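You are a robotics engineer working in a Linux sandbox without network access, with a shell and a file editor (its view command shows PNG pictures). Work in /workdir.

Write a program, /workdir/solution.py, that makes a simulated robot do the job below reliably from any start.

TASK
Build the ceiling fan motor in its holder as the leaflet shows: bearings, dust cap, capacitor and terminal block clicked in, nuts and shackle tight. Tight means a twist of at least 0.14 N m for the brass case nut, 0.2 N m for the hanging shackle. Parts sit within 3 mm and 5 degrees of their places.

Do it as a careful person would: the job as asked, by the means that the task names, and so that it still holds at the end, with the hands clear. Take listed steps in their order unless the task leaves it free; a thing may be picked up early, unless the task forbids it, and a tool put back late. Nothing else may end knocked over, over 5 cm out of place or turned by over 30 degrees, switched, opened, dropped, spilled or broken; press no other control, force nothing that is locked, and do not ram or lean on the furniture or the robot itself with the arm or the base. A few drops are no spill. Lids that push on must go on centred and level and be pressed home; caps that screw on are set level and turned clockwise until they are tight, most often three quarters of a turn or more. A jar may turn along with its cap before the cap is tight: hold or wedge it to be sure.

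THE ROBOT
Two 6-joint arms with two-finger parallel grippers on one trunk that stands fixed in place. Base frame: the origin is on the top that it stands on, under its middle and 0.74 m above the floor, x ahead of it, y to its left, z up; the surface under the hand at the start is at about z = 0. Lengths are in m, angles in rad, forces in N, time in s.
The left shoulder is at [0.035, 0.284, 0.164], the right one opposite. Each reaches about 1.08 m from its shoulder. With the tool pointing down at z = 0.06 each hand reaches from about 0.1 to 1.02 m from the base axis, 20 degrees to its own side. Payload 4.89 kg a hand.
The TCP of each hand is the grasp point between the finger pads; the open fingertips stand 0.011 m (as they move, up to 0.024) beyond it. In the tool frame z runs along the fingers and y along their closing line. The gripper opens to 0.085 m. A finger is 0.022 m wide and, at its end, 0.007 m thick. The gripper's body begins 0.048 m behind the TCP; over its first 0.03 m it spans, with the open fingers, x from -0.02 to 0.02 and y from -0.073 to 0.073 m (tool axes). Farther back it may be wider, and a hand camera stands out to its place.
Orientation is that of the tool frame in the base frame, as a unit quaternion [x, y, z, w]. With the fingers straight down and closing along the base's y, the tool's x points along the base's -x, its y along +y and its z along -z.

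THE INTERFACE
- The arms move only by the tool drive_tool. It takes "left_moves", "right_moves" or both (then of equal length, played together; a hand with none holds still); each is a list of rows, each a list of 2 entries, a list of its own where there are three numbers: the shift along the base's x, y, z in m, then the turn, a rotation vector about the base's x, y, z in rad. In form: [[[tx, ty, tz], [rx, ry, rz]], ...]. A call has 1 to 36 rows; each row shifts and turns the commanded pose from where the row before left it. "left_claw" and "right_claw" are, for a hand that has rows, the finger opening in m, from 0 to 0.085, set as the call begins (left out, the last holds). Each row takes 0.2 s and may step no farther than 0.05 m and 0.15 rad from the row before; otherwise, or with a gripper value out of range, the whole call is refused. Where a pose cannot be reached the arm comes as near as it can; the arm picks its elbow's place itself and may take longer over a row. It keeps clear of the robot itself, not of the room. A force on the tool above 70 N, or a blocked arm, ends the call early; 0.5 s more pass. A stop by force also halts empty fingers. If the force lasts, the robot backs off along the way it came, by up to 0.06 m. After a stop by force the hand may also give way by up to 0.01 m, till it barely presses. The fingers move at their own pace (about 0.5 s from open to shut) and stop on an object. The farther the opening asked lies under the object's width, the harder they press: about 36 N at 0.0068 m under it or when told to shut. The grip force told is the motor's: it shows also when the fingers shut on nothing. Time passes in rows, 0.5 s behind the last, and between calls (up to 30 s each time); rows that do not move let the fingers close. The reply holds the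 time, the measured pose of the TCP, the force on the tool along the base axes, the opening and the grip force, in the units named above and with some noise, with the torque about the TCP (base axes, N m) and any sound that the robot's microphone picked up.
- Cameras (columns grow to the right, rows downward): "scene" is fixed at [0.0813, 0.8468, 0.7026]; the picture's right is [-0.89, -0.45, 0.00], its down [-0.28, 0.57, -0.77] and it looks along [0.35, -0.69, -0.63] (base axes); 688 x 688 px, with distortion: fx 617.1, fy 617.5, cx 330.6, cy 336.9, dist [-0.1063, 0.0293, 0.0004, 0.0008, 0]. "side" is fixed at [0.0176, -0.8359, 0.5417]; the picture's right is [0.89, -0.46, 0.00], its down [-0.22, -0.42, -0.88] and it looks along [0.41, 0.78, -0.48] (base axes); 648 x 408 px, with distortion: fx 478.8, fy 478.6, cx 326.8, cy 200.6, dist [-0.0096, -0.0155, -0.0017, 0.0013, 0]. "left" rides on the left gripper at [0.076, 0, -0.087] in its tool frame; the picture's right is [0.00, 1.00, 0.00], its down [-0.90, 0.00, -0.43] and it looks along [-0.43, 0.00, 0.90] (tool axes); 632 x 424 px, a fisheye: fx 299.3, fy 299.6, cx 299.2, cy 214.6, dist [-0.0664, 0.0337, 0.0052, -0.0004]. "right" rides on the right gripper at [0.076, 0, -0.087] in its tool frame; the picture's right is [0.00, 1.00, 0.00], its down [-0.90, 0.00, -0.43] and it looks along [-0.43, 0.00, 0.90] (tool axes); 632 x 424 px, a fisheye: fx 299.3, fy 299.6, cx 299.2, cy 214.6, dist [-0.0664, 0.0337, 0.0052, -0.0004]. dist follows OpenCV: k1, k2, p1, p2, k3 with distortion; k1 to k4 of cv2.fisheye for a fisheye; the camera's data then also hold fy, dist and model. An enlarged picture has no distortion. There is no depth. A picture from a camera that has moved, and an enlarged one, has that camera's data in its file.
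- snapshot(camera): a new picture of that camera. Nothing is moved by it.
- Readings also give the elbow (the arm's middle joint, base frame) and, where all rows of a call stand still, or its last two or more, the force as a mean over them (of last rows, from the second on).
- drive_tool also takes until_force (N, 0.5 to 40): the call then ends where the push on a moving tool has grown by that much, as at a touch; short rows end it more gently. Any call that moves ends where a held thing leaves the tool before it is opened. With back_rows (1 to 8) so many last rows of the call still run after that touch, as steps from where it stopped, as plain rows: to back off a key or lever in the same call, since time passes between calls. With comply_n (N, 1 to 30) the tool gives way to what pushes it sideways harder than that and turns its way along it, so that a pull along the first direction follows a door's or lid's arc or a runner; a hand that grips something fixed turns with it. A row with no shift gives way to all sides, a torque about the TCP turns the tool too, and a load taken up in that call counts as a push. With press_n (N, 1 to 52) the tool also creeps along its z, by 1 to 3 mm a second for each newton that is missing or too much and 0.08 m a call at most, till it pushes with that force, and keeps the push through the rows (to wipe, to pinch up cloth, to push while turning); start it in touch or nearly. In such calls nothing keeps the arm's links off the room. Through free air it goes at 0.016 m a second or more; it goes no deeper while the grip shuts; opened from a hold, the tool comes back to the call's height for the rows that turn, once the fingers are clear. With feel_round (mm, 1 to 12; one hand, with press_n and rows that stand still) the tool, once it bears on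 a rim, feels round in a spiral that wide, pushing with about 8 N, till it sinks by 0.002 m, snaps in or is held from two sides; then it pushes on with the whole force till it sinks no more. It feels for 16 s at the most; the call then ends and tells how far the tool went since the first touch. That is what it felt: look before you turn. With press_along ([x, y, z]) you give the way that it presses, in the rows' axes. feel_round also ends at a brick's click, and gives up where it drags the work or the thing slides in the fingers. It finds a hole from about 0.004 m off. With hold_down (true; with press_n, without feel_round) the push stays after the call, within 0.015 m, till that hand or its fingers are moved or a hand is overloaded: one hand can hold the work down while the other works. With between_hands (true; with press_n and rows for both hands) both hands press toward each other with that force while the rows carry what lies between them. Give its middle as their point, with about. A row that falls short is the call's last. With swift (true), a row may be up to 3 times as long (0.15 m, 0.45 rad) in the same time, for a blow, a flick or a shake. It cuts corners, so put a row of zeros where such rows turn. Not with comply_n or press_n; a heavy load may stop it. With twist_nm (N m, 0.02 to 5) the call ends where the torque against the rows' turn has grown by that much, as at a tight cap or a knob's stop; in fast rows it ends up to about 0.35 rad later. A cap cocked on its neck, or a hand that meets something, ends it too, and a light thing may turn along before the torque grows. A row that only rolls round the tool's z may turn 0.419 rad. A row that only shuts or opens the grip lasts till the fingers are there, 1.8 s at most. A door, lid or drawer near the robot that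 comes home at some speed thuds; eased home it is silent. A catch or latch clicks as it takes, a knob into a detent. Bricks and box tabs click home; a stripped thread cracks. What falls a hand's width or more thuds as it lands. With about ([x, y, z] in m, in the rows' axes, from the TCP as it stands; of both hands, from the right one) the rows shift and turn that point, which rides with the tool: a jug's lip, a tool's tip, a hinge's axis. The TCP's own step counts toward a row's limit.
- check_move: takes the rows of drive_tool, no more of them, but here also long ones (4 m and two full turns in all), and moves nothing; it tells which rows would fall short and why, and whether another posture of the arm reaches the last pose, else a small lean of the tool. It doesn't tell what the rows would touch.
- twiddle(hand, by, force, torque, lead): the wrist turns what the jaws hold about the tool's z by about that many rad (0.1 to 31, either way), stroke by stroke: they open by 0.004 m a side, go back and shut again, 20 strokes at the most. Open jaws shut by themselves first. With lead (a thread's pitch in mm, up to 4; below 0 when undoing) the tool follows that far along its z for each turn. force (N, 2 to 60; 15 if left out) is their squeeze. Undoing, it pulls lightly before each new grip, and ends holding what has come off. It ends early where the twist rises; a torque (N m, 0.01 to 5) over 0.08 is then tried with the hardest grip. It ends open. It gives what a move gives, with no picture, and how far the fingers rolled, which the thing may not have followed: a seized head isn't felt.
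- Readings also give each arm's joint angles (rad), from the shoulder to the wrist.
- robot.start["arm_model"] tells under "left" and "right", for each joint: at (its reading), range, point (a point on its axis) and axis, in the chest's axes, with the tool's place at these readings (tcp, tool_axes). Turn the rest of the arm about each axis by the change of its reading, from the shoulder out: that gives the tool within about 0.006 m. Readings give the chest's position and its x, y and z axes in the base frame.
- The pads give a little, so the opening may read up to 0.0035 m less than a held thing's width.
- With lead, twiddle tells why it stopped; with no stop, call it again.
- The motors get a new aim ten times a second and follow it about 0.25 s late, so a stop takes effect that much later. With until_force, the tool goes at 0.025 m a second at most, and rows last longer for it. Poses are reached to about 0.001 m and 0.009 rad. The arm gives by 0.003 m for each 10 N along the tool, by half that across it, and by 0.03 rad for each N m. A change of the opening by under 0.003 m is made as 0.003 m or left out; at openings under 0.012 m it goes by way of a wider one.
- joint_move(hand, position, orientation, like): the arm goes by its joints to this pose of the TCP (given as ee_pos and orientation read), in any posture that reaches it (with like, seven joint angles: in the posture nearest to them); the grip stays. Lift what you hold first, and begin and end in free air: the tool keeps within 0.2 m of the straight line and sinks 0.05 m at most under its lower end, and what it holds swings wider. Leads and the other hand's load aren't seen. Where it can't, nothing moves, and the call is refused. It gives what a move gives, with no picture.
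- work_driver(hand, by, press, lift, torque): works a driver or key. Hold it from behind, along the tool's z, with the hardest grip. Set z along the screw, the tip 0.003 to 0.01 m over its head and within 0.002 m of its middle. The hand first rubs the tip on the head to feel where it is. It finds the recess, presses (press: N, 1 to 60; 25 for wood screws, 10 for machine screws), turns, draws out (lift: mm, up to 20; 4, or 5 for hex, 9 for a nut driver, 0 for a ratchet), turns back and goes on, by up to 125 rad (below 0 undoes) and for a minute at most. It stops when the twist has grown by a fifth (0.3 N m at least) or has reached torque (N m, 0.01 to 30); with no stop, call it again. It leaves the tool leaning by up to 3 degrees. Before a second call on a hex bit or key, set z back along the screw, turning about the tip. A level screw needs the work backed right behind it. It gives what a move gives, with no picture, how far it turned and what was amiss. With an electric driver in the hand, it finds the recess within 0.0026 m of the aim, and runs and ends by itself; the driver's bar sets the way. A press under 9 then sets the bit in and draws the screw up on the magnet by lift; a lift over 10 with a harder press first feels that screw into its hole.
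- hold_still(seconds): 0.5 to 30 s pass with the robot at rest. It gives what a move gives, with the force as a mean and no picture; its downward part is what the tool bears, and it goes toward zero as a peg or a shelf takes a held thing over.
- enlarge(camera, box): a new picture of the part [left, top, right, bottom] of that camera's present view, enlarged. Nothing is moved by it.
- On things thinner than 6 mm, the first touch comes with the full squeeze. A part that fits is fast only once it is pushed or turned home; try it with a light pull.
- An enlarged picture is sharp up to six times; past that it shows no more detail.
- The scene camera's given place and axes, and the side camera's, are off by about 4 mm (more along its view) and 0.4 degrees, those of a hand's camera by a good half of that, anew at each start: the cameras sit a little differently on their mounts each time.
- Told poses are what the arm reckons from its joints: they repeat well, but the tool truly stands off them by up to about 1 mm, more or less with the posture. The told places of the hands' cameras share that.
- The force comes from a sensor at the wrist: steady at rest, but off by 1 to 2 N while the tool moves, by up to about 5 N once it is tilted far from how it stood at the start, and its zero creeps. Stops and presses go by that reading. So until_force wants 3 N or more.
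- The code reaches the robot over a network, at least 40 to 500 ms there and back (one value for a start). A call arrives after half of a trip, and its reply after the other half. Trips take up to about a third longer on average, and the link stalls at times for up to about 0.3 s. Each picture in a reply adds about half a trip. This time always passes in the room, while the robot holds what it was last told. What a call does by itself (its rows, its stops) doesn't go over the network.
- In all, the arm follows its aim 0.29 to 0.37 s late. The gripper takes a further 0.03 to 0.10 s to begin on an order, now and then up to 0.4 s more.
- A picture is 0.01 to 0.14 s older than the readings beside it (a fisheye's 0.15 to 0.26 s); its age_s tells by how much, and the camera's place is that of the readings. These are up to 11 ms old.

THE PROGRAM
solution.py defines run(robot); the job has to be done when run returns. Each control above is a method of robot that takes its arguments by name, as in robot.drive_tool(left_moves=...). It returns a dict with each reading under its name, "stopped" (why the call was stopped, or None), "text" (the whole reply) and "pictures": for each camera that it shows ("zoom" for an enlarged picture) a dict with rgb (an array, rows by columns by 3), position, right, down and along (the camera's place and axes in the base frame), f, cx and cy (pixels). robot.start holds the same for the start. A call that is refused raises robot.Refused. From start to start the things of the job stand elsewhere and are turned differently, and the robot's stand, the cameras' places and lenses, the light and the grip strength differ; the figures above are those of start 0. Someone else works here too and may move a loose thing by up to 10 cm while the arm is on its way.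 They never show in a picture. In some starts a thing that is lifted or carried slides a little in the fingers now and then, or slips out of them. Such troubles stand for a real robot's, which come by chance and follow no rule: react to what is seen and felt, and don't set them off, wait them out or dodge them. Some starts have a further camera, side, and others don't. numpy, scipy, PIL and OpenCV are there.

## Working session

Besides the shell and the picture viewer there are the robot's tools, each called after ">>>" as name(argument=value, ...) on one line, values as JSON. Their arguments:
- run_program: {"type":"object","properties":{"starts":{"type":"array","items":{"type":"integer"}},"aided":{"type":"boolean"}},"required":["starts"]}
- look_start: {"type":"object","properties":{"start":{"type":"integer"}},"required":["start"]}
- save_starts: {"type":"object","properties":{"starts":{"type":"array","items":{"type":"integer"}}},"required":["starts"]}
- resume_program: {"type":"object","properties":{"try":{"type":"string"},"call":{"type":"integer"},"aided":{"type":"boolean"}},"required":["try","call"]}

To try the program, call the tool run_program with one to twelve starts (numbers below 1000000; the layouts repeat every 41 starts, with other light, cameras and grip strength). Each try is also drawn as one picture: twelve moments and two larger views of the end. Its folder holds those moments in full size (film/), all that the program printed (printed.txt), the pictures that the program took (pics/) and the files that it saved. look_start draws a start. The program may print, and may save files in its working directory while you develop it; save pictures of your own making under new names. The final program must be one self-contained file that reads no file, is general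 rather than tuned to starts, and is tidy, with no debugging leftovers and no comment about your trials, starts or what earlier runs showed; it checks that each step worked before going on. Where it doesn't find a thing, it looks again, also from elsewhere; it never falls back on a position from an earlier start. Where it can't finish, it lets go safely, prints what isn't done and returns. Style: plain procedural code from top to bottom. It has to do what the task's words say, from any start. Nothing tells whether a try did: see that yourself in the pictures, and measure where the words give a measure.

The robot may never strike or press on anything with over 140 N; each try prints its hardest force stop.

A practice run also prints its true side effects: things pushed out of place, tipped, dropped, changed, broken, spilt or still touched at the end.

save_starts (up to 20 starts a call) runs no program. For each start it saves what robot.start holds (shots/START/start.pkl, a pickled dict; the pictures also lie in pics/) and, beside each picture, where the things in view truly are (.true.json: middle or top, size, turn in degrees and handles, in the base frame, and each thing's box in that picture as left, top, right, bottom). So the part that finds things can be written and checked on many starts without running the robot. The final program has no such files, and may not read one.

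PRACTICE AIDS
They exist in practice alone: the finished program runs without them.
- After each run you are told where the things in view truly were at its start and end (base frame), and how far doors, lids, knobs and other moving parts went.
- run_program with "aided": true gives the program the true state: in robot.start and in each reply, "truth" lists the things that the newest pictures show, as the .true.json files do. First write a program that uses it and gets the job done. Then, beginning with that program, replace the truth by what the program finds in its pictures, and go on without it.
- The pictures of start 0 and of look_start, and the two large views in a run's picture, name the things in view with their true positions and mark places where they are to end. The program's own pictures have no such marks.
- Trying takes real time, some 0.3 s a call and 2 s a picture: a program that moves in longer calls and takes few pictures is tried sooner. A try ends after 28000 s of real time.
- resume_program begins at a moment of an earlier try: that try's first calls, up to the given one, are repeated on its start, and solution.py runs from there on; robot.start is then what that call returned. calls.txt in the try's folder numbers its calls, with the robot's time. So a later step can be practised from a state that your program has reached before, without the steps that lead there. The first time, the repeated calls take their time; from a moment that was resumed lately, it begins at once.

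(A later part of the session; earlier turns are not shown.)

```bash
cd /workdir && cat src/10_arm.py src/20_shapes.py src/40_move.py
```

```text
from itertools import product

import cv2
import numpy as np
from scipy.ndimage import maximum_filter
from scipy.spatial import cKDTree
from scipy.spatial.transform import Rotation

MM = 0.001
UP = np.array([0., 0., 1.])
HANDS = ('right', 'left')
OTHER = {'left': 'right', 'right': 'left'}
MIRROR = {'left': np.array([1., -1., 1.]), 'right': np.ones(3)}
SHOULDER = np.array([0.06, -0.42, 0.164])
JOINT_LOW = np.array([-2.9, -1.6, 0.2, -1.1, 0.45, -2.95])
JOINT_HIGH = np.array([2.9, 1.9, 2.8, 4.7, 2.7, 2.95])
CAMERA_AT = np.array([0.0757, 0., -0.087])
CAMERA_AXES = Rotation.from_euler('zy', [90, -25.5], degrees=True).as_matrix()
STILL = [[0, 0, 0], [0, 0, 0]]

W = {}


class Trouble(Exception):
    """A step did not work."""


class Missing(Trouble):
    """A part is not where it was thought to be."""


class Lost(Exception):
    """The job cannot be finished."""


# ---------------------------------------------------------------- geometry

def rot(v):
    return cv2.Rodrigues(np.asarray(v, float))[0]


def rotvec(R):
    return Rotation.from_matrix(R).as_rotvec()


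def norm(v):
    return np.linalg.norm(v, axis=-1)


def unit(v):
    v = np.asarray(v, float)
    return v / (norm(v)[..., None] + 1e-12)


def cross(a, b):
    return np.array([a[1] * b[2] - a[2] * b[1], a[2] * b[0] - a[0] * b[2], a[0] * b[1] - a[1] * b[0]])


def level(angle):
    return np.array([np.cos(angle), np.sin(angle), 0.])


def frame(p=(0, 0, 0), R=None):
    T = np.eye(4)
    T[:3, 3] = p
    if R is not None:
        T[:3, :3] = R
    return T


def inverse(T):
    return frame(-T[:3, :3].T @ T[:3, 3], T[:3, :3].T)


def moved(T, points):
    return points @ T[:3, :3].T + T[:3, 3]


def shifted(T, d):
    return frame(T[:3, 3] + d, T[:3, :3])


def turned(T, v, about=None):
    about = T[:3, 3] if about is None else about
    return frame(about + rot(v) @ (T[:3, 3] - about), rot(v) @ T[:3, :3])


def swing(a, b):
    """The shortest turn that takes direction a to direction b, as a rotation vector."""
    n = cross(a, b)
    return (unit(n) if norm(n) > 1e-9 else np.array([1., 0, 0])) * np.arctan2(norm(n), a @ b)


def heading(v):
    return np.arctan2(v[1], v[0])


def tilt_of(T):
    return np.arccos(np.clip(T[2, 2], -1, 1))


def downward(yaw, lean=0.):
    """Tool axes with the fingers down, leaning towards yaw. At a positive lean the camera is on the upper side."""
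    return rot([0, 0, yaw]) @ rot([0, np.pi - lean, 0]) @ rot([0, 0, np.pi])


# ---------------------------------------------------------------- the arms' shape

def joints_for(hand, T):
    """The joint angles for a pose of the tool; None if it is out of reach."""
    m = MIRROR[hand]
    z, x = T[:3, 2] * m, T[:3, 0] * m
    w = T[:3, 3] * m - 0.242 * z - SHOULDER
    r = np.hypot(w[0], w[1])
    if r < 0.15:
        return None
    q1 = heading(w) - np.arcsin(0.134 / r)
    ahead, side = level(q1), level(q1 + np.pi / 2)
    u = unit(cross(z, side))
    a, b = (w - 0.1 * u) @ ahead, (w - 0.1 * u)[2]
    c = (a * a + b * b - 0.425 ** 2 - 0.392 ** 2) / (2 * 0.425 * 0.392)
    if abs(c) > 1:
        return None
    q3 = np.arccos(c)
    q2 = np.arctan2(a, b) - np.arctan2(0.392 * np.sin(q3), 0.425 + 0.392 * c)
    q = np.array([q1, q2, q3, q2 + q3 + np.arctan2(u[2], u @ ahead), np.arccos(z @ side),
                  np.arctan2(x @ cross(u, z), -x @ u)])
    return q if np.all(q > JOINT_LOW) and np.all(q < JOINT_HIGH) else None


def arm_at(hand, q):
    """The tool's frame, and balls (x, y, z, radius) that fill the arm: 28 for its links, then 12 for its wrist."""
    ahead, side = level(q[0]), level(q[0] + np.pi / 2)
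    elbow = SHOULDER + 0.425 * (ahead * np.sin(q[1]) + UP * np.cos(q[1]))
    wrist = elbow + 0.392 * (ahead * np.sin(q[1] + q[2]) + UP * np.cos(q[1] + q[2]))
    u = ahead * np.cos(q[3] - q[1] - q[2]) + UP * np.sin(q[3] - q[1] - q[2])
    z = side * np.cos(q[4]) + cross(side, u) * np.sin(q[4])
    x = cross(u, z) * np.sin(q[5]) - u * np.cos(q[5])
    w = wrist + 0.134 * side + 0.1 * u
    links = [(SHOULDER - 0.14 * UP, SHOULDER + 0.01 * UP, 0.072, 4),
             (SHOULDER + 0.06 * side, SHOULDER + 0.16 * side, 0.066, 4),
             (0.9 * SHOULDER + 0.1 * elbow + 0.138 * side, elbow + 0.138 * side, 0.058, 9),
             (elbow + 0.01 * side, elbow + 0.16 * side, 0.064, 3),
             (0.9 * elbow + 0.1 * wrist, 0.15 * elbow + 0.85 * wrist, 0.046, 8),
             (wrist - 0.02 * side, wrist + 0.09 * side, 0.047, 4),
             (w - 0.125 * u, w - 0.04 * u, 0.047, 3),
             (w - 0.025 * z, w + 0.09 * z, 0.045, 5)]
    m = MIRROR[hand]
    balls = np.vstack([np.c_[np.linspace(a, b, n) * m, np.full(n, r)] for a, b, r, n in links])
    return frame((w + 0.242 * z) * m, np.c_[x * m, cross(z * m, x * m), z * m]), balls


def finger_reach(width):
    """How far the fingertips stand beyond the TCP at this opening."""
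    return 0.0243 - 0.05715 + np.sqrt(0.05715 ** 2 - ((width - 0.012) / 2) ** 2)


def hand_boxes(width, shut=None):
    """Low and high corners of boxes that fill the hand while it shuts from width to shut. The pads come first."""
    shut = width if shut is None else shut
    tip, root = finger_reach(shut) / MM, finger_reach(width) / MM - 37.5
    a, b = shut / 2 / MM, width / 2 / MM
    finger = [(-11, a, root, 11, b + 7, tip), (-8, a + 7, root, 8, b + 14, tip - 6),
              (-14, a + 1, root - 22, 14, b + 36, root + 4)]
    boxes = [box for x0, y0, z0, x1, y1, z1 in finger
             for box in ((x0, y0, z0, x1, y1, z1), (x0, -y1, z0, x1, -y0, z1))]
    span = 67 + b / 5
    boxes += [(-21, -span, -100, 21, span, -46), (-21, a - 8, -50, 21, b + 20, root - 8),
              (-21, -b - 20, -50, 21, 8 - a, root - 8), (-40, -32, -160, 40, 32, -98), (-26, -41, -160, 26, 41, -98),
              (-58, -22, -122, -30, 22, -80), (62, -17, -116, 101, 17, -79), (38, -8, -128, 75, 8, -100)]
    return np.array(boxes).reshape(-1, 2, 3) * MM


def box_gaps(boxes, points):
    """Distance of every point from every box."""
    middle, half = np.float32([boxes.mean(1), (boxes[:, 1] - boxes[:, 0]) / 2])[..., None]
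    squares = 0
    for i, along in enumerate(np.ascontiguousarray(points.T, np.float32)):
        squares = squares + np.maximum(abs(along - middle[:, i]) - half[:, i], 0) ** 2
    return np.sqrt(squares)


def ball_gap(a, b):
    return (norm(a[:, None, :3] - b[:, :3]) - a[:, None, 3] - b[:, 3]).min()


def own_gap(T, balls, boxes):
    """How near the hand and wrist come to their own arm."""
    hand = box_gaps(boxes, moved(inverse(T), balls[:28, :3])) - balls[:28, 3]
    return min(hand.min(), ball_gap(balls[32:], balls[:17]))


# ---------------------------------------------------------------- the parts' shapes (in mm, z up as they are fitted)

def lathe(*profile, at=(0, 0, 0), turn=(0, 0, 0), sides=32, stretch=(1, 1)):
    """A turned body. The profile runs outwards, up and inwards: (radius, height[, paint from here on])."""
    paint = []
    for point in profile:
        paint.append(point[2] if len(point) > 2 else paint[-1])
    rz = np.array([point[:2] for point in profile], float)
    a = (np.arange(sides) + 0.5) * 2 * np.pi / sides
    ring = np.c_[np.cos(a), np.sin(a)] * stretch * (1 + (np.pi / sides) ** 2 / 3 if sides > 6 else 1)
    grid = np.dstack([rz[:, None, :1] * ring, np.repeat(rz[:, 1:], sides, 1)])
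    return (grid @ rot(turn).T + at) * MM, paint


def brick(x0, x1, y0, y1, z0, z1, paint):
    return lathe((0, z0, paint), (2 ** 0.5, z0), (2 ** 0.5, z1), (0, z1), sides=4,
                 at=((x0 + x1) / 2, (y0 + y1) / 2, 0), stretch=((x1 - x0) / 2, (y1 - y0) / 2))


def rod(r, z0, z1, paint, sides=16, **place):
    return lathe((0, z0, paint), (r, z0), (r, z1), (0, z1), sides=sides, **place)


def shape(pieces, step):
    """Faces of the pieces, and samples of their edges and of their skin, about step mm apart."""
    faces, edges, skin = [], [], []
    for grid, paint in pieces:
        quads = np.stack([grid, np.roll(grid, -1, 1), np.roll(grid, (-1, -1), (0, 1)), np.roll(grid, -1, 0)], 2)
        normals = np.cross(quads[:, :, 2] - quads[:, :, 0], quads[:, :, 3] - quads[:, :, 1])
        real, normals, sides = norm(normals)[:, 0] > 1e-10, unit(normals), grid.shape[1]
        for i in np.flatnonzero(real):
            faces.append(quads[i])
            a, b, c, d = quads[i].transpose(1, 0, 2)
            crease = normals[i, 0] @ normals[i - 1, 0] < 0.93 or paint[i] != paint[i - 1]
            crease = crease and 'coil' not in (paint[i], paint[i - 1])
            for p, q, beside, sharp in ((a, b, normals[i - 1], crease), (a, d, np.roll(normals[i], 1, 0), sides <= 6)):
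                length = norm(q - p).max()
                if length > 1e-5 and np.abs(beside - normals[i]).max() + (q is b) * sharp > 1e-6:
                    count = int(length / step / MM) + 1
                    for s in (np.arange(count) + 0.5) / count:
                        edges.append(np.c_[p + s * (q - p), unit(q - p), normals[i], beside,
                                           np.full(sides, sharp), norm(q - p) / count])
            rows = int(norm(d - a).max() / step / MM) + 1
            for t in (np.arange(rows) + 0.5) / rows:
                p, q = a + t * (d - a), b + t * (c - b)
                count = int(norm(q - p).max() / step / MM) + 1
                for s in (np.arange(count) + 0.5) / count:
                    skin.append(np.c_[p + s * (q - p), normals[i], norm(q - p) * norm(d - a) / count / rows,
                                      np.full(sides, list(PAINTS).index(paint[i]))])
    edges, skin = np.vstack(edges), np.vstack(skin)
    cloud = np.vstack([edges[edges[:, 12] > 0, :3], skin[:, :3]])
    cloud = cloud[np.unique(np.round(cloud / step / MM), axis=0, return_index=True)[1]]
    low, high = cloud.min(0), cloud.max(0)
    return dict(faces=np.vstack(faces), edges=edges, skin=skin, cloud=cloud, middle=(low + high) / 2,
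                height=high[2], size=norm(cloud - (low + high) / 2).max(),
                paint=list(PAINTS)[np.argmax(np.bincount(skin[:, 7].astype(int), skin[:, 6] * (skin[:, 7] > 0)))])


# Each paint's ranges of log brightness, log red/green and log green/blue, against those of the bench top.
PAINTS = {'any': None,
          'brass': ((-1.6, 1.2), (-0.3, 0.25), (0.22, 2.0)),
          'yellow': ((-0.2, 1.0), (-0.25, 0.1), (0.2, 1.2)),
          'copper': ((-1.0, 0.6), (0.18, 0.8), (-0.1, 0.5)),
          'coil': ((-1.5, 0.6), (0.2, 1.0), (0.1, 1.5)),
          'red': ((-0.6, 0.8), (0.12, 1.0), (-0.6, -0.02)),
          'blue': ((-0.7, 0.7), (-1.0, -0.3), (-1.3, -0.55)),
          'navy': ((-1.3, 0.1), (-0.6, -0.17), (-0.9, -0.33)),
          'black': ((-3.5, -0.65), (-0.5, 0.03), (-0.6, -0.03)),
          'white': ((-0.05, 1.3), (-0.45, -0.06), (-0.5, -0.05)),
          'steel': ((-0.4, 1.2), (-0.45, -0.09), (-0.55, -0.1)),
          'iron': ((-1.5, 0.2), (-0.45, -0.09), (-0.55, -0.1)),
          'grey': ((-3.5, 1.2), (-0.45, -0.07), (-0.55, -0.08)),
          'metal': ((-0.75, 1.2), (-0.45, -0.05), (-0.55, -0.07)),
          'wood': ((-1.0, 0.6), (-0.09, 0.1), (-0.11, 0.17))}

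STUD_RADIUS = 73
STUDS = [level(a)[:2] * STUD_RADIUS for a in np.radians([0, 120, 240])]
FLANGE, STUD_TOP = 44, 64
WASHER_PITCH = 46


def bearing(bore, seal, outer, height, paint):
    return [lathe((bore + 0.7, 0, 'steel'), (seal[0], 0, paint), (seal[1], 0, 'steel'), (outer - 0.4, 0, 'any'),
                  (outer, 0.4), (outer, height - 0.4), (outer - 0.4, height, 'steel'), (seal[1], height, paint),
                  (seal[0], height, 'steel'), (bore + 0.7, height, 'any'), (bore, height - 0.7), (bore, 0.7))]


def stud(x, y, foot=FLANGE):
    return lathe((0, foot, 'any'), (2.5, foot), (2.5, STUD_TOP - 1.6), (1.5, STUD_TOP), (0, STUD_TOP), at=(x, y, 0), sides=16)


def washer(z):
    return lathe((3.2, 0, 'steel'), (7.7, 0, 'any'), (8, 0.3), (8, 1.7), (7.7, 2, 'steel'), (3.2, 2, 'any'), (2.9, 1.7), (2.9, 0.3),
                 at=(0, 0, z))


def build_shapes():
    across = (np.pi / 2, 0, 0)
    case = [lathe((0, 12, 'any'), (50, 12), (62, 41), (80, 41), (80, 43), (79, FLANGE, 'iron'), (66, FLANGE, 'metal'),
                  (61.5, FLANGE, 'any'), (60.3, 42.8), (60.3, 34), (53.3, 34, 'iron'), (38, 16), (20.8, 16, 'any'), (20.8, 27),
                  (17.3, 27), (16.1, 25.9), (16.1, 21), (10.8, 21), (10.8, 16), (0, 16), sides=64)]
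    case += [stud(x, y) for x, y in STUDS]
    upper_shaft = [(7.4, 72), (4.9, 72), (4.9, 139.5), (5, 139.6), (5, 152.5), (4, 155.5), (0, 155.5)]
    pocket = [brick(-34.1, -32.1, -17.3, 17.3, 3, 7.8, 'navy'), brick(-15.9, -13.9, -17.3, 17.3, 3, 7.8, 'navy'),
              brick(-32.1, -15.9, -17.3, -15.3, 3, 7.8, 'navy'), brick(-32.1, -15.9, 15.3, 17.3, 3, 7.8, 'navy')]
    pieces = {
        'case': (case, 4),
        'holder': ([brick(-92, 92, -92, 92, 0, 10, 'any'),
                    lathe((66, 10, 'any'), (86, 10), (86, 39), (66, 39), sides=48)], 4),
        'tray': ([brick(-65, 65, -75, 75, 0, 12, 'any'), brick(0, 8, -66, 66, 12, 20, 'any')]
                 + [rod(r, 12, 22, 'any', at=(x, y, 0)) for x, y, r in
                    ((-37, -22, 2.3), (-37, 14, 2.3), (-37, 50, 2.3), (45, -38, 4.5), (45, 14, 4.5), (45, 52, 6.5))], 4),
        'stand': ([lathe((11, 0, 'any'), (46, 0), (46, 19, 'wood'), (11, 19, 'any'), sides=48)], 4),
        'lump': ([rod(30, 0, 25, 'any')], 4),
        'red bearing': (bearing(6.05, (8.15, 13.75), 16, 10, 'red'), 2.5),
        'blue bearing': (bearing(7.5, (9.9, 15), 17.5, 11, 'blue'), 2.5),
        'rotor ring': ([lathe((51, 0, 'any'), (57.3, 0), (57.3, 2.9), (59.9, 2.9), (59.9, 16.9), (57.3, 16.9, 'yellow'),
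                              (57.3, 20), (51, 20, 'any'), (51, 16.9), (48.8, 16.9), (48.8, 2.9), (51, 2.9), sides=64)], 4),
        'stator': ([lathe((0, 0, 'any'), (5.9, 0), (5.9, 10), (10.5, 10), (10.5, 37.8), (7.4, 37.8), *upper_shaft),
                    lathe((10.5, 14.7, 'any'), (48.5, 14.7), (48.5, 26.8), (42.5, 26.8, 'coil'), (40, 30), (35, 30),
                          (33, 26.8, 'any'), (28.5, 26.8, 'coil'), (26, 30), (23, 30), (20.5, 26.8, 'any'), (10.5, 26.8),
                          sides=48)], 3),
        'shaft': ([lathe((0, 52, 'any'), (7.4, 52), *upper_shaft, at=(0, 0, 22))], 1.5),
        'stud': ([stud(0, 0, 48.5)], 0.7),
        'stud in washer': ([stud(0, 0, 50.5), washer(48.5)], 0.7),
        'studs': ([stud(x, y) for x, y in STUDS], 1),
        'holes': ([rod(3, 4.45, 4.5, 'any', at=(x, y, 0)) for x, y in STUDS], 1),
        'spacer': ([lathe((8.3, 0, 'brass'), (10.7, 0), (10.7, 14), (8.3, 14), (7.65, 13.3), (7.65, 0.7))], 2.5),
        'cover': ([lathe((61, 0, 'any'), (63.5, 0), (63.5, 2, 'copper'), (80, 2), (80, 4.5), (63.9, 4.5), (63.9, 13),
                         (61.6, 16.5), (42, 22.5), (22, 25, 'any'), (22, 36.3), (21.4, 37), (18.7, 37), (17.7, 35.8),
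                         (17.7, 30), (12, 30), (12, 23), sides=64)], 4),
        'washer': ([washer(0)], 1.5),
        'nut': ([lathe((0, 14, 'any'), (3, 14), (3, 0, 'brass'), (5.5, 0), (5.5, 16), (9.2, 16), (9.8, 16.9), (9.8, 27.1), (9.2, 28),
< truncated lines 326-341 >
...1.2, 13.2, 21, 53.5, 'metal'),
                     rod(4.2, -16.2, 16.2, 'any', 8, at=(0, 0, 41.6), turn=across),
                     lathe((0, -11, 'black'), (13.3, -11), (13.3, -7), (9, -2), (9, 2), (13.3, 7), (13.3, 11), (0, 11),
                           at=(0, 0, 41.6), turn=across, sides=24)], 2.5)}
    return {kind: shape(*made) for kind, made in pieces.items()}


# ---------------------------------------------------------------- keeping clear of things

NEUTRAL = np.array([0.25, -0.05, 1.62, 1.57, 1.571, 0.25])
PARKS = [np.array([q1, -0.2, 1.7, 1.5, 1.571, 0.]) for q1 in (-0.5, -1.5, 0.)]
TRUNK = np.array([(0, 0, z, 0.052) for z in np.arange(0, 0.2, 0.03)] + [(-0.02, 0, z, 0.04) for z in np.arange(0.2, 0.7, 0.05)])
CORNERS = np.array([(i, j, k) for i in (0, 1) for j in (0, 1) for k in (0, 1)])


def box_corners(boxes):
    return boxes[:, CORNERS, [0, 1, 2]]


def surroundings():
    """Points on the leaflet and over the neighbour's things."""
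    slope = [(LEAFLET_FOOT + s * (LEAFLET_TOP[0] - LEAFLET_FOOT), s * LEAFLET_TOP[1]) for s in np.linspace(0, 1, 32)]
    points = [(x, y, z) for x, z in slope for y in np.linspace(-LEAFLET_HALF, LEAFLET_HALF, 44)]
    points += [(x, y, z) for x0, z in slope[::2] for x in np.arange(x0, WALL, 0.02) for y in (-LEAFLET_HALF, LEAFLET_HALF)]
    points += [(x, BENCH_SIDES[1] + y, z) for x in np.arange(-0.12, WALL, 0.015)
               for y, z in ((0.02, 0.015), (0.035, 0.03), (0.055, 0.04), (0.08, 0.05), (0.11, 0.06), (0.15, 0.06))]
    return np.array(points) + W['case']['T'][:3, 3]


def arm_balls(hand, q):
    T, balls = arm_at(hand, q)
    fist = [(0, 0, -0.13, 0.06), (0.075, 0, -0.1, 0.04), (0, 0.035, -0.06, 0.05), (0, -0.035, -0.06, 0.05), (0, 0, -0.01, 0.06)]
    return np.vstack([balls, np.c_[moved(T, np.array(fist)[:, :3]), np.array(fist)[:, 3]]])


def scene(hand, without=(), park=None):
    """What the hand has to keep clear of, with the other arm where it is or at a parking place."""
    other = OTHER[hand]
    clouds = [cloud_of(thing) for thing in W['things'] if not any(thing is gone for gone in (*without, *W['held'].values()))]
    points = np.vstack(clouds + [W['surroundings']])
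    return dict(points=np.ascontiguousarray(points.T, np.float32), tree=cKDTree(points, balanced_tree=False),
                balls=np.vstack([arm_balls(other, joints_of(other) if park is None else PARKS[park]), TRUNK]))


def hand_gap(T, boxes, points, most):
    """The room, up to most, between the hand and the points (3 rows). All but the pads need 2 mm more."""
    back = inverse(T).astype(np.float32)
    local = back[:3, :3] @ points + back[:3, 3:]
    x, y, z = local
    near = (abs(y) < boxes[:, 1, 1].max() + most) & (z < 0.025 + most) & (z > -0.16 - most)
    near &= (abs(x) < 0.021 + most) | ((z < most - 0.079) & (abs(x - 0.0215) < 0.08 + most))
    gaps = box_gaps(boxes, local[:, near].T).min(1, initial=most + 0.002)
    return min(gaps[:2].min(), gaps[2:].min() - 0.002)


def arm_room(hand, T, boxes, around, q=None):
    """The room that the arm has to spare at this pose against itself, the other arm and the wall; None if it has none."""
    q = joints_for(hand, T) if q is None else q
    if q is None:
        return None
    balls = arm_at(hand, q)[1]
    others = around['balls']
    fist = (box_gaps(boxes, moved(inverse(T), others[:, :3])) - others[:, 3]).min()
    reach = max((balls[:, 0] + balls[:, 3]).max(), moved(T, box_corners(boxes))[..., 0].max())
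    room = min(own_gap(T, balls, boxes) - 0.022, min(fist, ball_gap(balls[4:], others)) - 0.025, W['wall'] - reach - 0.01,
               (balls[20:, 2] - balls[20:, 3]).min() - 0.015,
               (around['tree'].query(balls[20:, :3], distance_upper_bound=0.1)[0] - balls[20:, 3]).min() - 0.01)
    return room if room >= 0 else None


def room_at(T, boxes, around, load=None, most=0.025):
    """The room, up to most, between the things and the hand with its load (points in the tool's frame)."""
    heights = moved(T, box_corners(boxes))[..., 2].min(1)
    room = min(hand_gap(T, boxes, around['points'], most), heights[2:].min() + 0.003, heights[:2].min() + 0.01)
    if load is not None:
        points = moved(T, load)
        room = min(room, around['tree'].query(points, distance_upper_bound=most)[0].min(), points[:, 2].min())
    return room


# ---------------------------------------------------------------- moving

def call(name, **arguments):
    try:
        reply = getattr(W['robot'], name)(**arguments)
    except W['robot'].Refused as refusal:
        raise Trouble(f'{name} was refused: {refusal}')
    if 'left_ee_pos' in reply:
        W['reading'], W['pictured'] = reply, {}
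        W['heard'] = W['heard'] or 'snap' in reply['text'] or 'click' in reply['text']
    return reply


def tool(hand):
    """The tool's pose: from its camera's place if a picture has just been taken, which is the steadier, else as read."""
    reading = W['reading']
    read = frame(reading[hand + '_ee_pos'] + np.mean(W['misread'][hand], 0),
                 Rotation.from_quat(reading[hand + '_orientation']).as_matrix())
    return shifted(W['pictured'].get(hand, read), W['offset'][hand])


def joints_of(hand):
    q = np.array(W['reading'][hand + '_joint angles'])
    return np.delete(q, 2)


def opening(hand):
    return W['reading'][hand + '_width']


def grip_force(hand):
    return W['reading'][hand + '_grasp_force']


def force_on(hand):
    return np.array(W['reading'][hand + '_ft_force'])


def apart(A, B):
    """The distance and the angle between two poses."""
    return norm(B[:3, 3] - A[:3, 3]), norm(rotvec(B[:3, :3] @ A[:3, :3].T))


def straight(A, B, step=0.03):
    turn = rotvec(B[:3, :3] @ A[:3, :3].T)
    count = int(max(norm(B[:3, 3] - A[:3, 3]) / step, norm(turn) / min(0.12, 12 * step))) + 1
    return [shifted(turned(A, s * turn), s * (B[:3, 3] - A[:3, 3])) for s in np.arange(1, count + 1) / count]


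def rows_for(poses):
    return [[(B[:3, 3] - A[:3, 3]).tolist(), rotvec(B[:3, :3] @ A[:3, :3].T).tolist()] for A, B in zip(poses, poses[1:])]


def drive(hand, poses, claw=None, wait=0, **options):
    """Drives the tool through the poses and then waits some rows. Tells why it stopped short, if it did."""
    rows = rows_for([W['aim'][hand]] + list(poses)) + [STILL] * wait
    if claw is not None:
        options[hand + '_claw'] = float(np.clip(claw, 0, 0.085))
    for first in range(0, len(rows), 36):
        stopped = call('drive_tool', **{hand + '_moves': rows[first:first + 36]}, **options)['stopped']
        if stopped:
            break
    if len(poses):
        W['aim'][hand] = poses[-1]
    off, askew = apart(W['aim'][hand], tool(hand))
    if stopped and 'left the tool' in stopped and hand in W['held']:
        W['held'][hand]['slipped'] = True
    if stopped or 'press_n' in options or (off > 0.004 or askew > 0.04):
        W['aim'][hand] = tool(hand)
    return stopped


def glide(hand, T, step=0.02, **options):
    """Drives the tool straight to the pose. Empty fingers that spring back after a press do not stop it."""
    stopped = drive(hand, straight(W['aim'][hand], T, step), **options)
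    if stopped and 'left the tool' in stopped and hand not in W['held']:
        stopped = drive(hand, straight(W['aim'][hand], T, step), **options)
    return stopped


def settle(hand, T, step=0.01):
    """Corrects the tool's pose in free air if it is read clearly off."""
    if apart(tool(hand), T)[0] > 0.0008:
        W['aim'][hand] = tool(hand)
        glide(hand, T, step, wait=1)


def by_joints(hand, stops):
    """Poses through the stops with all joints turning evenly; None if out of reach."""
    poses = []
    for A, B in zip(stops, stops[1:]):
        a, b = joints_for(hand, A), joints_for(hand, B)
        if a is None or b is None:
            return None
        count = int(max(np.abs(b - a).max() / 0.1, *(np.array(apart(A, B)) / (0.03, 0.1)))) + 1
        corners = [A] + [arm_at(hand, a + (b - a) * s)[0] for s in np.arange(1, count) / count] + [B]
        poses += [T for C, D in zip(corners, corners[1:]) for T in straight(C, D, 0.042)]
    return poses


def load_of(hand):
    thing = W['held'].get(hand)
    return thing and moved(thing['grip'], thinned(form_of(thing)['cloud'], 200))


def route(hand, A, B, boxes, around, load=None):
    """A clear way from A to B, over the top of things where need be, or None."""
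    def clear(poses, least):
        fine = [T for C, D in zip(poses, poses[1:]) for T in straight(C, D, 0.022)]
        return all(arm_room(hand, T, boxes, around) is not None and room_at(T, boxes, around, load) >= least
                   for T in fine[-2::-1])

    def raised(T, z):
        return shifted(T, max(0., z - T[2, 3]) * UP)

    ends = [room_at(T, boxes, around, load) - 0.002 for T in (A, B)]
    roll = joints_of(hand)[5]
    middles = [arm_at(hand, np.r_[q1, NEUTRAL[1:5], turn])[0] for turn in (roll, 0) for q1 in (NEUTRAL[0], -0.3, 0.8)]
    for middle in [None] + middles:
        for height in (0, 0.1, 0.16, 0.22, 0.28, 0.34):
            stops = [raised(A, height)] + [middle] * (middle is not None) + [raised(B, height)]
            across = by_joints(hand, stops)
            if across is None:
                continue
            least = min(0.018, *ends) if apart(A, B)[0] < 0.12 and height == 0 else 0.018
            if clear(stops[:1] + across, least) and clear([A, stops[0]], min(0.01, ends[0])) and clear([B, stops[-1]], min(0.01, ends[1])):
                return straight(A, stops[0]) * int(height > A[2, 3]) + across + straight(stops[-1], B) * int(height > B[2, 3])
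    return None


def travel(hand, T, claw=None, wait=1):
    """Takes the hand, with what it holds, through free air to the pose."""
    widths = [opening(hand)] + [claw] * (claw is not None)
    poses = route(hand, W['aim'][hand], T, hand_boxes(max(widths), min(widths)), scene(hand), load_of(hand))
    if poses is None:
        raise Trouble(f'no clear way for the {hand} hand')
    W['parked'][hand] = None
    stopped = drive(hand, poses, claw, wait)
    if stopped or apart(tool(hand), T)[0] > 0.004:
        raise Trouble(f'the {hand} hand stopped on its way: {stopped}')


def first_free(hand, poses):
    """Takes the open hand to the first of the poses that it can get to. Tells whether there was one."""
    boxes, around = hand_boxes(0.085), scene(hand)
    for T in poses:
        if (arm_room(hand, T, boxes, around) or 0) > 0.005 and room_at(T, boxes, around) > 0.02 and route(hand, W['aim'][hand], T, boxes, around):
            travel(hand, T, claw=0.085)
            return True
    return False


def make_way(hand, park):
    """Parks the other arm, so that this one can work."""
    other = OTHER[hand]
    if W['parked'][other] != park:
        if W['parked'][hand] is None and not W['held'].get(hand):
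            travel(hand, arm_at(hand, PARKS[0])[0], wait=0)
            W['parked'][hand] = 0
        travel(other, arm_at(other, PARKS[park])[0], wait=0)
        W['parked'][other] = park


# ---------------------------------------------------------------- the hands' cameras

def camera_frame(picture):
    return frame(picture['position'], Rotation.from_matrix(np.c_[picture['right'], picture['down'], picture['along']]).as_matrix())


def note_camera(hand, picture):
    """Learns from a picture's data where the tool stands, and how far off its readings are."""
    W['pictured'][hand] = camera_frame(picture) @ inverse(frame(CAMERA_AT, CAMERA_AXES))
    W['misread'][hand].append(W['pictured'][hand][:3, 3] - W['reading'][hand + '_ee_pos'])
    aim, T = W['aim'].get(hand, tool(hand)), tool(hand)
    W['aim'][hand] = shifted(turned(aim, 0.4 * rotvec(T[:3, :3] @ aim[:3, :3].T)), 0.4 * (T - aim)[:3, 3])


def place_camera(pic):
    """Sets where the picture was taken from, with the camera's mount as it is known now."""
    T = shifted(pic['told'] @ W['mount'][pic['hand']], W['offset'][pic['hand']])
    pic.update(eye=T[:3, 3], axes=T[:3, :3].T)


def hand_faces(hand):
    boxes = hand_boxes(opening(hand))[:9]
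    faces = [brick(*(box.T.ravel() / MM), 'any')[0] for box in boxes]
    quads = [np.stack([g, np.roll(g, -1, 1), np.roll(g, (-1, -1), (0, 1)), np.roll(g, -1, 0)], 2)[:3] for g in faces]
    return moved(tool(hand), np.reshape(quads, (-1, 4, 3)))


def photo(hand, point, size):
    """An enlarged picture of what lies within size of the point."""
    lens = W['lens'][hand]
    v = moved(inverse(tool(hand) @ frame(CAMERA_AT, CAMERA_AXES) @ W['mount'][hand]), np.asarray(point))
    angle = np.arctan2(norm(v[:2]), v[2])
    uv = unit(v[:2]) * lens['f'] * angle * np.polyval([*lens['dist'][::-1], 1], angle ** 2) + (lens['cx'], lens['cy'])
    half = int(np.clip(lens['f'] * np.arctan2(size, norm(v)), 50, 170))
    u, v = np.clip(uv.round(), half, np.array(lens['rgb'].shape[1::-1]) - half).astype(int).tolist()
    picture = call('enlarge', camera=hand, box=[u - half, v - half, u + half, v + half])['pictures']['zoom']
    note_camera(hand, picture)
    pic = dict(rgb=np.ascontiguousarray(picture['rgb']), told=camera_frame(picture), f=float(picture['f']), hand=hand,
               centre=np.array([picture['cx'], picture['cy']], float), screens=[hand_faces(hand)], layers={})
    place_camera(pic)
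    return pic


def view_pose(R, point, distance, slant):
    """The pose with axes R from which the camera sees the point at that angle from the fingers' direction."""
    return frame(point - R @ (CAMERA_AT + distance * np.array([-np.sin(slant), 0, np.cos(slant)])), R)


def measure_mount(hand, pics):
    """Finds how the camera sits on its mount, from pictures of the case."""
    form, case = W['shapes']['case'], W['case']['T']
    prior = np.diag(np.array([8 * MM, 8 * MM, 0.2 * MM, 0.001, 0.001, 0.02] + [3 * MM] * 3 + [0.006] * 3) ** -2.)
    drift = np.zeros(12)
    for reach in (None, None, 1.5, 1., 0.7, 0.5, 0.35, 0.25, 0.25):
        rows, middle = [], moved(case, form['middle'])
        for pic in pics:
            if reach is None:
                shift = search(form, [case], [pic], 0.015)[0][1][:3, 3] - case[:3, 3]
                way = unit(np.cross(middle - pic['eye'], pic['axes'][:2]))
                points, offset, weight = np.array([middle] * 2), way @ shift, np.full(2, 0.02)
            else:
                points, way, offset, weight = edge_offsets(form, case, pic, reach * MM)
            rows.append(np.c_[way, np.cross(points - middle, way), -way @ pic['axes'].T,
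                              -np.cross(points - pic['eye'], way) @ pic['axes'].T, offset, weight])
        rows = np.vstack(rows)
        step = robust_step(rows[:, :12], rows[:, 12], rows[:, 13], (reach or 8) * MM, prior, drift)
        drift += step
        case = shifted(turned(case, step[3:6], middle), step[:3])
        W['mount'][hand] = W['mount'][hand] @ frame(step[6:9], rot(step[9:]))
        for pic in pics:
            place_camera(pic)
    return case
```

```bash
cd /workdir && sed -n 128,155p src/20_shapes.py; cat src/50_look.py
```

```text
        'studs': ([stud(x, y) for x, y in STUDS], 1),
        'holes': ([rod(3, 4.45, 4.5, 'any', at=(x, y, 0)) for x, y in STUDS], 1),
        'spacer': ([lathe((8.3, 0, 'brass'), (10.7, 0), (10.7, 14), (8.3, 14), (7.65, 13.3), (7.65, 0.7))], 2.5),
        'cover': ([lathe((61, 0, 'any'), (63.5, 0), (63.5, 2, 'copper'), (80, 2), (80, 4.5), (63.9, 4.5), (63.9, 13),
                         (61.6, 16.5), (42, 22.5), (22, 25, 'any'), (22, 36.3), (21.4, 37), (18.7, 37), (17.7, 35.8),
                         (17.7, 30), (12, 30), (12, 23), sides=64)], 4),
        'washer': ([washer(0)], 1.5),
        'nut': ([lathe((0, 14, 'any'), (3, 14), (3, 0, 'brass'), (5.5, 0), (5.5, 16), (9.2, 16), (9.8, 16.9), (9.8, 27.1), (9.2, 28),
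                       (0, 28))], 2),
        'dust cap': ([lathe((22.3, 0, 'any'), (25, 0), (25, 11), (23.9, 12, 'steel'), (8.25, 12, 'any'), (8.25, 10),
                            (22.3, 10))], 3),
        'carrier plate': ([lathe((5.2, 0, 'navy'), (40, 0), (40, 3), (9.4, 3), (9.4, 27.8), (5.2, 27.8, 'any'), sides=48),
                           lathe((12.7, 3, 'navy'), (14.7, 3), (14.7, 10), (12.7, 10), at=(25, 0, 0))] + pocket, 3),
        'terminal block': ([brick(-7.7, 7.7, -15, 15, 0, 11.5, 'white')]
                           + [brick(-7.7, 7.7, y - 3.6, y + 3.6, 11.5, 17, 'white') for y in (-10.2, 0, 10.2)]
                           + [rod(2.3, 17, 17.1, 'any', 8, at=(x, y, 0)) for x in (-4, 4) for y in (-10, 0, 10)], 2),
        'capacitor': ([lathe((0, 0, 'white'), (11.8, 0), (12.6, 0.8), (12.6, 37.2), (11.8, 38), (11.2, 38, 'copper'), (0, 38)),
                       rod(2.5, 38, 42, 'any', 8)], 2.5),
        'sleeve': ([lathe((5.8, 0, 'black'), (9.4, 0), (9.4, 27), (5.8, 27), (5.15, 26.3), (5.15, 0.7))], 2.5),
        'canopy': ([lathe((41, 0, 'copper'), (43, 0), (43, 42), (36.7, 53.2), (14.6, 56), (14.6, 67.2), (13.8, 68),
                          (4.9, 68, 'any'), (4.9, 54), (41, 42), sides=48)], 4),
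        'shackle': ([lathe((0, 14, 'any'), (5, 14), (5, 0, 'metal'), (12.5, 0), (12.5, 17), (0, 17)),
                     brick(-12, 12, -13.2, 13.2, 17, 21, 'metal'), brick(-12, 12, -13.2, -11.2, 21, 53.5, 'metal'),
                     brick(-12, 12, 11.2, 13.2, 21, 53.5, 'metal'),
                     rod(4.2, -16.2, 16.2, 'any', 8, at=(0, 0, 41.6), turn=across),
                     lathe((0, -11, 'black'), (13.3, -11), (13.3, -7), (9, -2), (9, 2), (13.3, 7), (13.3, 11), (0, 11),
                           at=(0, 0, 41.6), turn=across, sides=24)], 2.5)}
    return {kind: shape(*made) for kind, made in pieces.items()}


# ---------------------------------------------------------------- looking round

SEARCH_ORDER = [['cover'], ['canopy'], ['stator'], ['rotor ring'], ['carrier plate'],
                ['blue bearing', 'red bearing', 'dust cap'], ['washer'],
                ['capacitor', 'shackle', 'terminal block', 'sleeve', 'spacer', 'nut']]
KEYED = ('cover', 'carrier plate', 'terminal block', 'shackle')
PIECE_OF = {'shaft': ('stator',), 'stud': ('case',), 'stud in washer': ('case', 'washer')}
REVERSIBLE = ('red bearing', 'blue bearing', 'spacer', 'sleeve', 'washer')


def begin(robot):
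    W.clear()
    W.update(robot=robot, reading=robot.start, shapes=build_shapes(), things=[], held={}, bench={}, aim={}, lens={},
             pictured={}, misread={}, mount={}, offset={}, parked={}, last_seen=np.zeros(3), heard=False,
             misses=[], surroundings=np.array([[2., 0, 0]]), wall=1.)
    for hand in HANDS:
        W['misread'][hand], W['mount'][hand], W['offset'][hand], W['parked'][hand] = [], np.eye(4), np.zeros(3), None
        W['lens'][hand] = (robot.start if hand in robot.start['pictures'] else call('snapshot', camera=hand))['pictures'][hand]
        note_camera(hand, W['lens'][hand])


def measure_bench(hand, pics):
    tone = np.vstack([tones(pic['rgb'][::4, ::4]).reshape(-1, 3) for pic in pics])
    W['bench'][hand] = np.median(tone[(tone[:, 1] > 0.1) & (tone[:, 2] > 0.1)], 0)
    for pic in pics:
        pic['layers'].clear()


def from_above(hand, x, y):
    """A wide picture of the bench round this place, in a list that is empty if the hand cannot get there."""
    leans = (0.35, 0.55, 0.15) if x < 0.33 else (0., 0.2, 0.4)
    poses = [view_pose(downward(np.pi + yaw, lean), np.array([x - 0.07 * (lean == 0), y, z]), 0, 0)
             for z in (0.41, 0.37) for yaw in (0, 0.5, -0.5) for lean in leans]
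    return [photo(hand, (x, y, 0), 0.2)] if first_free(hand, poses) else []


def spot_case(hand):
    """Finds the case roughly."""
    for x, y in ((0.36, -0.03), (0.42, 0.1), (0.42, -0.15)):
        for pic in from_above(hand, x, y):
            measure_bench(hand, [pic])
            W.pop('case', None)
            for thing in find(['case'], [pic], []):
                if thing['score'] > 0.45:
                    return dict(thing, T=frame(thing['T'][:3, 3] * (1, 1, 0), rot(heading(thing['T'][:3, 0]) * UP)))
    raise Trouble('the case is nowhere to be seen')


def find_holder():
    """Finds the case in its holder, and measures on it the cameras' mounts and how the two arms' readings differ."""
    cases = {}
    for hand in HANDS:
        make_way(hand, 1)
        W['case'] = spot_case(hand)
        W['surroundings'], W['wall'] = surroundings(), W['case']['T'][0, 3] + WALL
        middle, pics = W['case']['T'][:3, 3] + 0.03 * UP, []
        for height, yaw in ((0.21, 0), (0.1, 0), (0.1, 2.2), (0.1, -2.2), (0.21, -1.6), (0.21, 1.6)):
            if first_free(hand, [frame(middle + height * UP, downward(np.pi + yaw * share)) for share in (1, 0.8, 0.6, 0.4)]):
                pics.append(photo(hand, middle, 0.092))
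        if len(pics) < 4:
            raise Trouble(f'the {hand} hand cannot get round the case')
        cases[hand] = measure_mount(hand, pics)
    middle = np.mean([T[:3, 3] for T in cases.values()], 0) * [1, 1, 0]
    for hand in HANDS:
        W['offset'][hand] = W['offset'][hand] + middle - cases[hand][:3, 3]
        W['aim'][hand] = shifted(W['aim'][hand], middle - cases[hand][:3, 3])
    W['case']['T'] = frame(middle, rot(np.mean([heading(T[:3, 0]) for T in cases.values()]) * UP))
    W['things'] = [W['case'], dict(kind='holder', T=W['case']['T'])]


def survey_places(shift=0.):
    """Each hand's places for pictures from above that together show the whole bench."""
    x, y, _ = W['case']['T'][:3, 3]
    return [(hand, ahead + shift, y + columns[i] + shift * MIRROR[hand][1])
            for hand, columns in (('left', (0.05, 0.3)), ('right', (-0.17, -0.4)))
            for ahead, i in ((0.22, 0), (x + 0.15, 0), (x + 0.2, 1), (0.27, 1))]


def survey_pictures():
    pics = []
    for hand in HANDS[::-1]:
        make_way(hand, 1)
        taken = [pic for place in survey_places() if place[0] == hand for pic in from_above(*place)]
        measure_bench(hand, taken)
        pics += taken
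    return pics


def note_stand(stator):
    """Notes the wooden stand that a stator hides beneath it."""
    W['things'] = [thing for thing in W['things'] if thing['kind'] != 'stand']
    W['things'].append(dict(kind='stand', T=frame(stator['T'][:3, 3] * (1, 1, 0))))


def add_found(wanted, pics):
    """Looks for the wanted kinds in the pictures and notes them as loose parts."""
    for group in SEARCH_ORDER:
        if group == ['washer'] and not known('tray'):
            washers = find(['washer'] * 2, pics, W['things'])
            W['things'] += find(['tray'], pics, W['things'] + washers) + find(['stand'], pics, W['things'])
            if known('stator') and not known('stand'):
                note_stand(known('stator')[0])
        W['things'] += [dict(thing, loose=True) for thing in find([kind for kind in wanted if kind in group], pics, W['things'])]


def known(kind):
    return [thing for thing in W['things'] if thing['kind'] == kind]


def forget(thing):
    W['things'] = [other for other in W['things'] if other is not thing]


def screened(pic, thing):
    """The picture, with the other things that hide some of this one noted as its screens."""
    points, screens = thinned(cloud_of(thing), 60), pic['screens'][:1]
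    for other in W['things']:
        near = norm(middle_of(other) - middle_of(thing)) < form_of(other)['size'] + form_of(thing)['size'] + 0.06
        if near and other is not thing and other['kind'] not in PIECE_OF.get(thing['kind'], ()):
            faces = moved(other['T'], form_of(other)['faces'])
            if hidden(pic['eye'], points + 0.001 * UP, faces).mean() > 0.03:
                screens = screens + [faces]
    return dict(pic, screens=screens)


def unobstructed(eye, thing):
    """The share of the thing that no other thing hides from there."""
    points, share = thinned(cloud_of(thing), 30) + 0.002 * UP, 1.
    line = np.linspace(middle_of(thing), eye, 12)
    for other in W['things']:
        if other is not thing and norm(line - middle_of(other)).min() < form_of(other)['size'] + form_of(thing)['size']:
            share -= hidden(moved(inverse(other['T']), eye), moved(inverse(other['T']), points), form_of(other)['faces']).mean()
    return share


def hand_costs(point):
    """How far it goes against the grain to use each hand at this point."""
    return {hand: 3 * max(0., point[1] * MIRROR[hand][1] + 0.03) + 0.15 * (W['parked'][hand] is not None) for hand in HANDS}


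def close_ups(thing, size, hand=None):
    """Two pictures of the thing from near by, from directions that differ."""
    point, boxes = middle_of(thing), hand_boxes(0.085)
    distance = 0.185 + 0.8 * size
    options = []
    for side, cost in hand_costs(point).items():
        for park in range(len(PARKS)) if hand in (None, side) else ():
            for yaw in np.arange(12) * np.pi / 6:
                for lean in (0, 0.3, 0.55, 0.8):
                    away = abs(rotvec(downward(yaw) @ tool(side)[:3, :3].T)[2])
                    away += 8 * abs(thing['T'][:3, 2] @ level(yaw + np.pi / 2)) ** 2 * (thing['kind'] == 'capacitor')
                    options.append((cost + 0.3 * (W['parked'][OTHER[side]] != park) + 0.1 * away + lean, side, park, yaw, lean))
    best, arounds = None, {}
    for cost, side, park, yaw, lean in sorted(options):
        if best and cost > best[0]:
            break
        poses = [view_pose(downward(yaw, lean), point, distance, slant) for slant in (lean * 0.6 - 0.08, lean * 0.3 + 0.5)]
        around = arounds.setdefault((side, park), None) or scene(side, park=park)
        arounds[side, park] = around
        if all(arm_room(side, T, boxes, around) is not None and room_at(T, boxes, around) > 0.02 for T in poses):
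            cost += 2 * sum(1 - unobstructed(moved(T, CAMERA_AT), thing) for T in poses)
            best = min(best or (np.inf,), (cost, side, park, poses), key=lambda item: item[0])
    if best is None:
        raise Trouble(f"no view of the {thing['kind']}")
    _, side, park, poses = best
    make_way(side, park)
    pics = []
    for T in poses:
        travel(side, T, claw=0.085)
        pics.append(photo(side, point, size))
    return pics


def leaning_axes(kind):
    """All ways a part may lie or lean, some 15 degrees apart."""
    tips = [np.zeros(3)] + [level(a * 2 * np.pi / n) * angle for angle, n in ((0.27, 6), (0.55, 12), (0.8, 12)) for a in range(n)]
    kept, round_part = [], kind not in ('shackle', 'terminal block')
    for tip in tips if round_part else tips[:7]:
        for way, period, _ in KINDS[kind][3][:None if round_part else 1]:
            for R in rest_axes(way, period):
                R = rot(tip) @ R
                nearest = max((abs(R[:, 2] @ K[:, 2]) if kind in REVERSIBLE else R[:, 2] @ K[:, 2] for K in kept), default=0)
                if not round_part or nearest < 0.975:
                    kept.append(R)
    return kept


def best_pose(kind, axes, middle, pics, reach, tries):
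    """The best match in the pictures of a part with one of these axes, round the middle: (score, pose)."""
    form = W['shapes'][kind]
    poses = [frame(middle - R @ form['middle'], R) for R in axes]
    best = (-1, None)
    for _, T in search(form, poses, pics, reach, 0.8 * MM, np.arange(-14, 15, 2) * MM)[:tries]:
        T = search(form, [T], pics, 2 * MM, 0.5 * MM, np.arange(-3, 4) * MM)[0][1]
        T = fit(form, T, pics, (2, 2, 2, 6, 6, 6), reaches=(1.5, 1, 0.7, 0.5, 0.35, 0.25))
        best = max(best, (match(form, T, pics), T), key=lambda item: item[0])
    return best


def lay_flat(thing, pics):
    """Puts a part that was measured as lying nearly flat on something exactly so."""
    form, T = form_of(thing), thing['T']
    ups = [rot(way)[2] * sign for way, _, _ in KINDS[thing['kind']][3] for sign in (1, -1)]
    if thing['kind'] not in KEYED and len(ups) > 2:
        ups.append(unit(T[2, :3] * (1, 1, 0)))
    up = max(ups, key=lambda up: up @ T[2, :3])
    if up @ T[2, :3] > np.cos(0.07):
        T = turned(T, swing(T[:3, :3] @ up, UP), middle_of(thing))
        low = (form['cloud'] @ up).min() + T[2, 3]
        others = [other for other in W['things'] if other is not thing]
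        drop = min((z - low for z in supports(middle_of(thing), others)), key=abs)
        T = shifted(T, drop * UP * (abs(drop) < 0.0025))
        thing['T'] = fit(form, T, pics, (1, 1, 0.02, 0.02, 0.02, 2), reaches=(0.7, 0.5, 0.35, 0.25))


def turned_to_marks(marks, T, pics, span):
    """The pose turned about its own axis, by up to span degrees, to where the pictures show its holes or studs."""
    form = W['shapes'][marks]
    poses = [T @ frame(R=rot(angle * UP)) for angle in np.radians(np.arange(-span, span + 0.1, 0.5))]
    T = max(poses, key=lambda T: sum(match_map(form, T, pic, shrink_for(pic, T, 0.7 * MM), 0)[0, 0] for pic in pics))
    return fit(form, T, pics, (0.01, 0.01, 0.01, 0.01, 0.01, 1), T[:3, :3], reaches=(0.7, 0.5, 0.35))


def red_end_first(T, pics):
    """The capacitor's pose, or that pose end for end, whichever has its red end where the pictures show it."""
    form = W['shapes']['capacitor']

    def merit(T):
        redness = 0
        for pic in pics:
            uv, paint, area = painted(form, T, pic, 2000)
            red = paint == list(PAINTS).index('copper')
            if red.any():
                redness += slide_sum(layer(pic, 1, 'copper'), uv[red], area[red, None], 1, 0)[0, 0] - 0.5 * area[red].sum()
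        return match(form, T, pics) + redness / (20 * MM) ** 2

    return max((T, fit(form, T @ frame(38 * MM * UP, rot(ON_HEAD)), pics, (1, 1, 1, 2, 2, 2))), key=merit)


def inspect(thing):
    """Measures a loose part's pose, and its kind, from near by. Tells whether it was there."""
    kind, middle, small = thing['kind'], middle_of(thing), form_of(thing)['size'] < 0.04
    pics = close_ups(thing, form_of(thing)['size'] + 0.016)
    pics = [screened(pic, thing) if small else pic for pic in pics]
    axes = [rot([0, 0, yaw]) @ thing['T'][:3, :3] for yaw in (0, -0.15, 0.15)]
    score, T = best_pose(kind, axes, middle, pics, 0.01, 2)
    if score < 0.72 and small:
        for other in ('nut', 'spacer') if kind in ('nut', 'spacer') else (kind,):
            rival = best_pose(other, leaning_axes(other), middle, pics, 0.012, 6)
            if rival[0] > score + 0.02:
                (score, T), kind = rival, other
    if score < 0.42:
        return False
    if kind != thing['kind']:
        doubles = [other for other in W['things'] if other.get('loose') and other['kind'] == kind and not other.get('sure')]
        if doubles:
            min(doubles, key=lambda other: other['score'])['kind'] = thing['kind']
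    thing.update(kind=kind, T=red_end_first(T, pics) if kind == 'capacitor' else T, score=score, sure=True)
    lay_flat(thing, pics)
    if kind == 'cover':
        thing['T'] = turned_to_marks('holes', thing['T'], pics, 60)
    if kind == 'stator' and ON_STAND / 2 < thing['T'][2, 3] < 2 * ON_STAND and tilt_of(thing['T']) < 0.1:
        note_stand(thing)
    return True


def look_near(thing, spot):
    """Forgets where a part was that has dropped or been moved, and looks for it round the spot."""
    forget(thing)
    W['last_seen'], hand = spot, min(HANDS, key=hand_costs(spot).get)
    make_way(hand, 1)
    pics = from_above(hand, max(spot[0], 0.22), spot[1])
    for found in find([thing['kind']], pics, W['things']) if pics else ():
        log('found near', found['kind'], round(found['score'], 2), mm(middle_of(found)))
        W['things'] += [dict(found, loose=True, chosen=1)] * (found['score'] > 0.42)


def confirmed(thing, kind):
    """Inspects a part, and looks for it if it is not there. Tells whether it is there and of this kind."""
    if not inspect(thing):
        look_near(thing, middle_of(thing))
        return False
    return thing['kind'] == kind


def locate(kind):
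    """A loose part of this kind, measured from near by. If none is where it was, the bench is searched again."""
    for _ in range(4):
        loose = [thing for thing in known(kind) if thing.get('loose')]
        if loose:
            thing = max(loose, key=lambda thing: thing['score'] + (thing['T'][2, 2] > 0.95) + thing.get('chosen', 0))
            if confirmed(thing, kind):
                return thing
    phantoms, near = [], W['last_seen']
    for shift in (0, 0.06):
        pics = []
        places = sorted(survey_places(shift), key=lambda place: norm(near[:2] - place[1:]))
        for hand, x, y in places:
            make_way(hand, 1)
            pics += from_above(hand, x, y)
            last = (hand, x, y) == places[-1]
            for _ in range(3 if last else 1):
                for thing in find([kind], pics if last else pics[-1:], W['things'] + phantoms):
                    log('found again', kind, round(thing['score'], 2), mm(middle_of(thing)))
                    if last or thing['score'] > 0.5:
                        phantoms.append(dict(thing))
                        W['things'].append(thing)
                        thing['loose'] = True
                        if not inspect(thing):
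                            forget(thing)
                        elif thing['kind'] == kind:
                            return thing
    raise Lost(f'the {kind} cannot be found')
```

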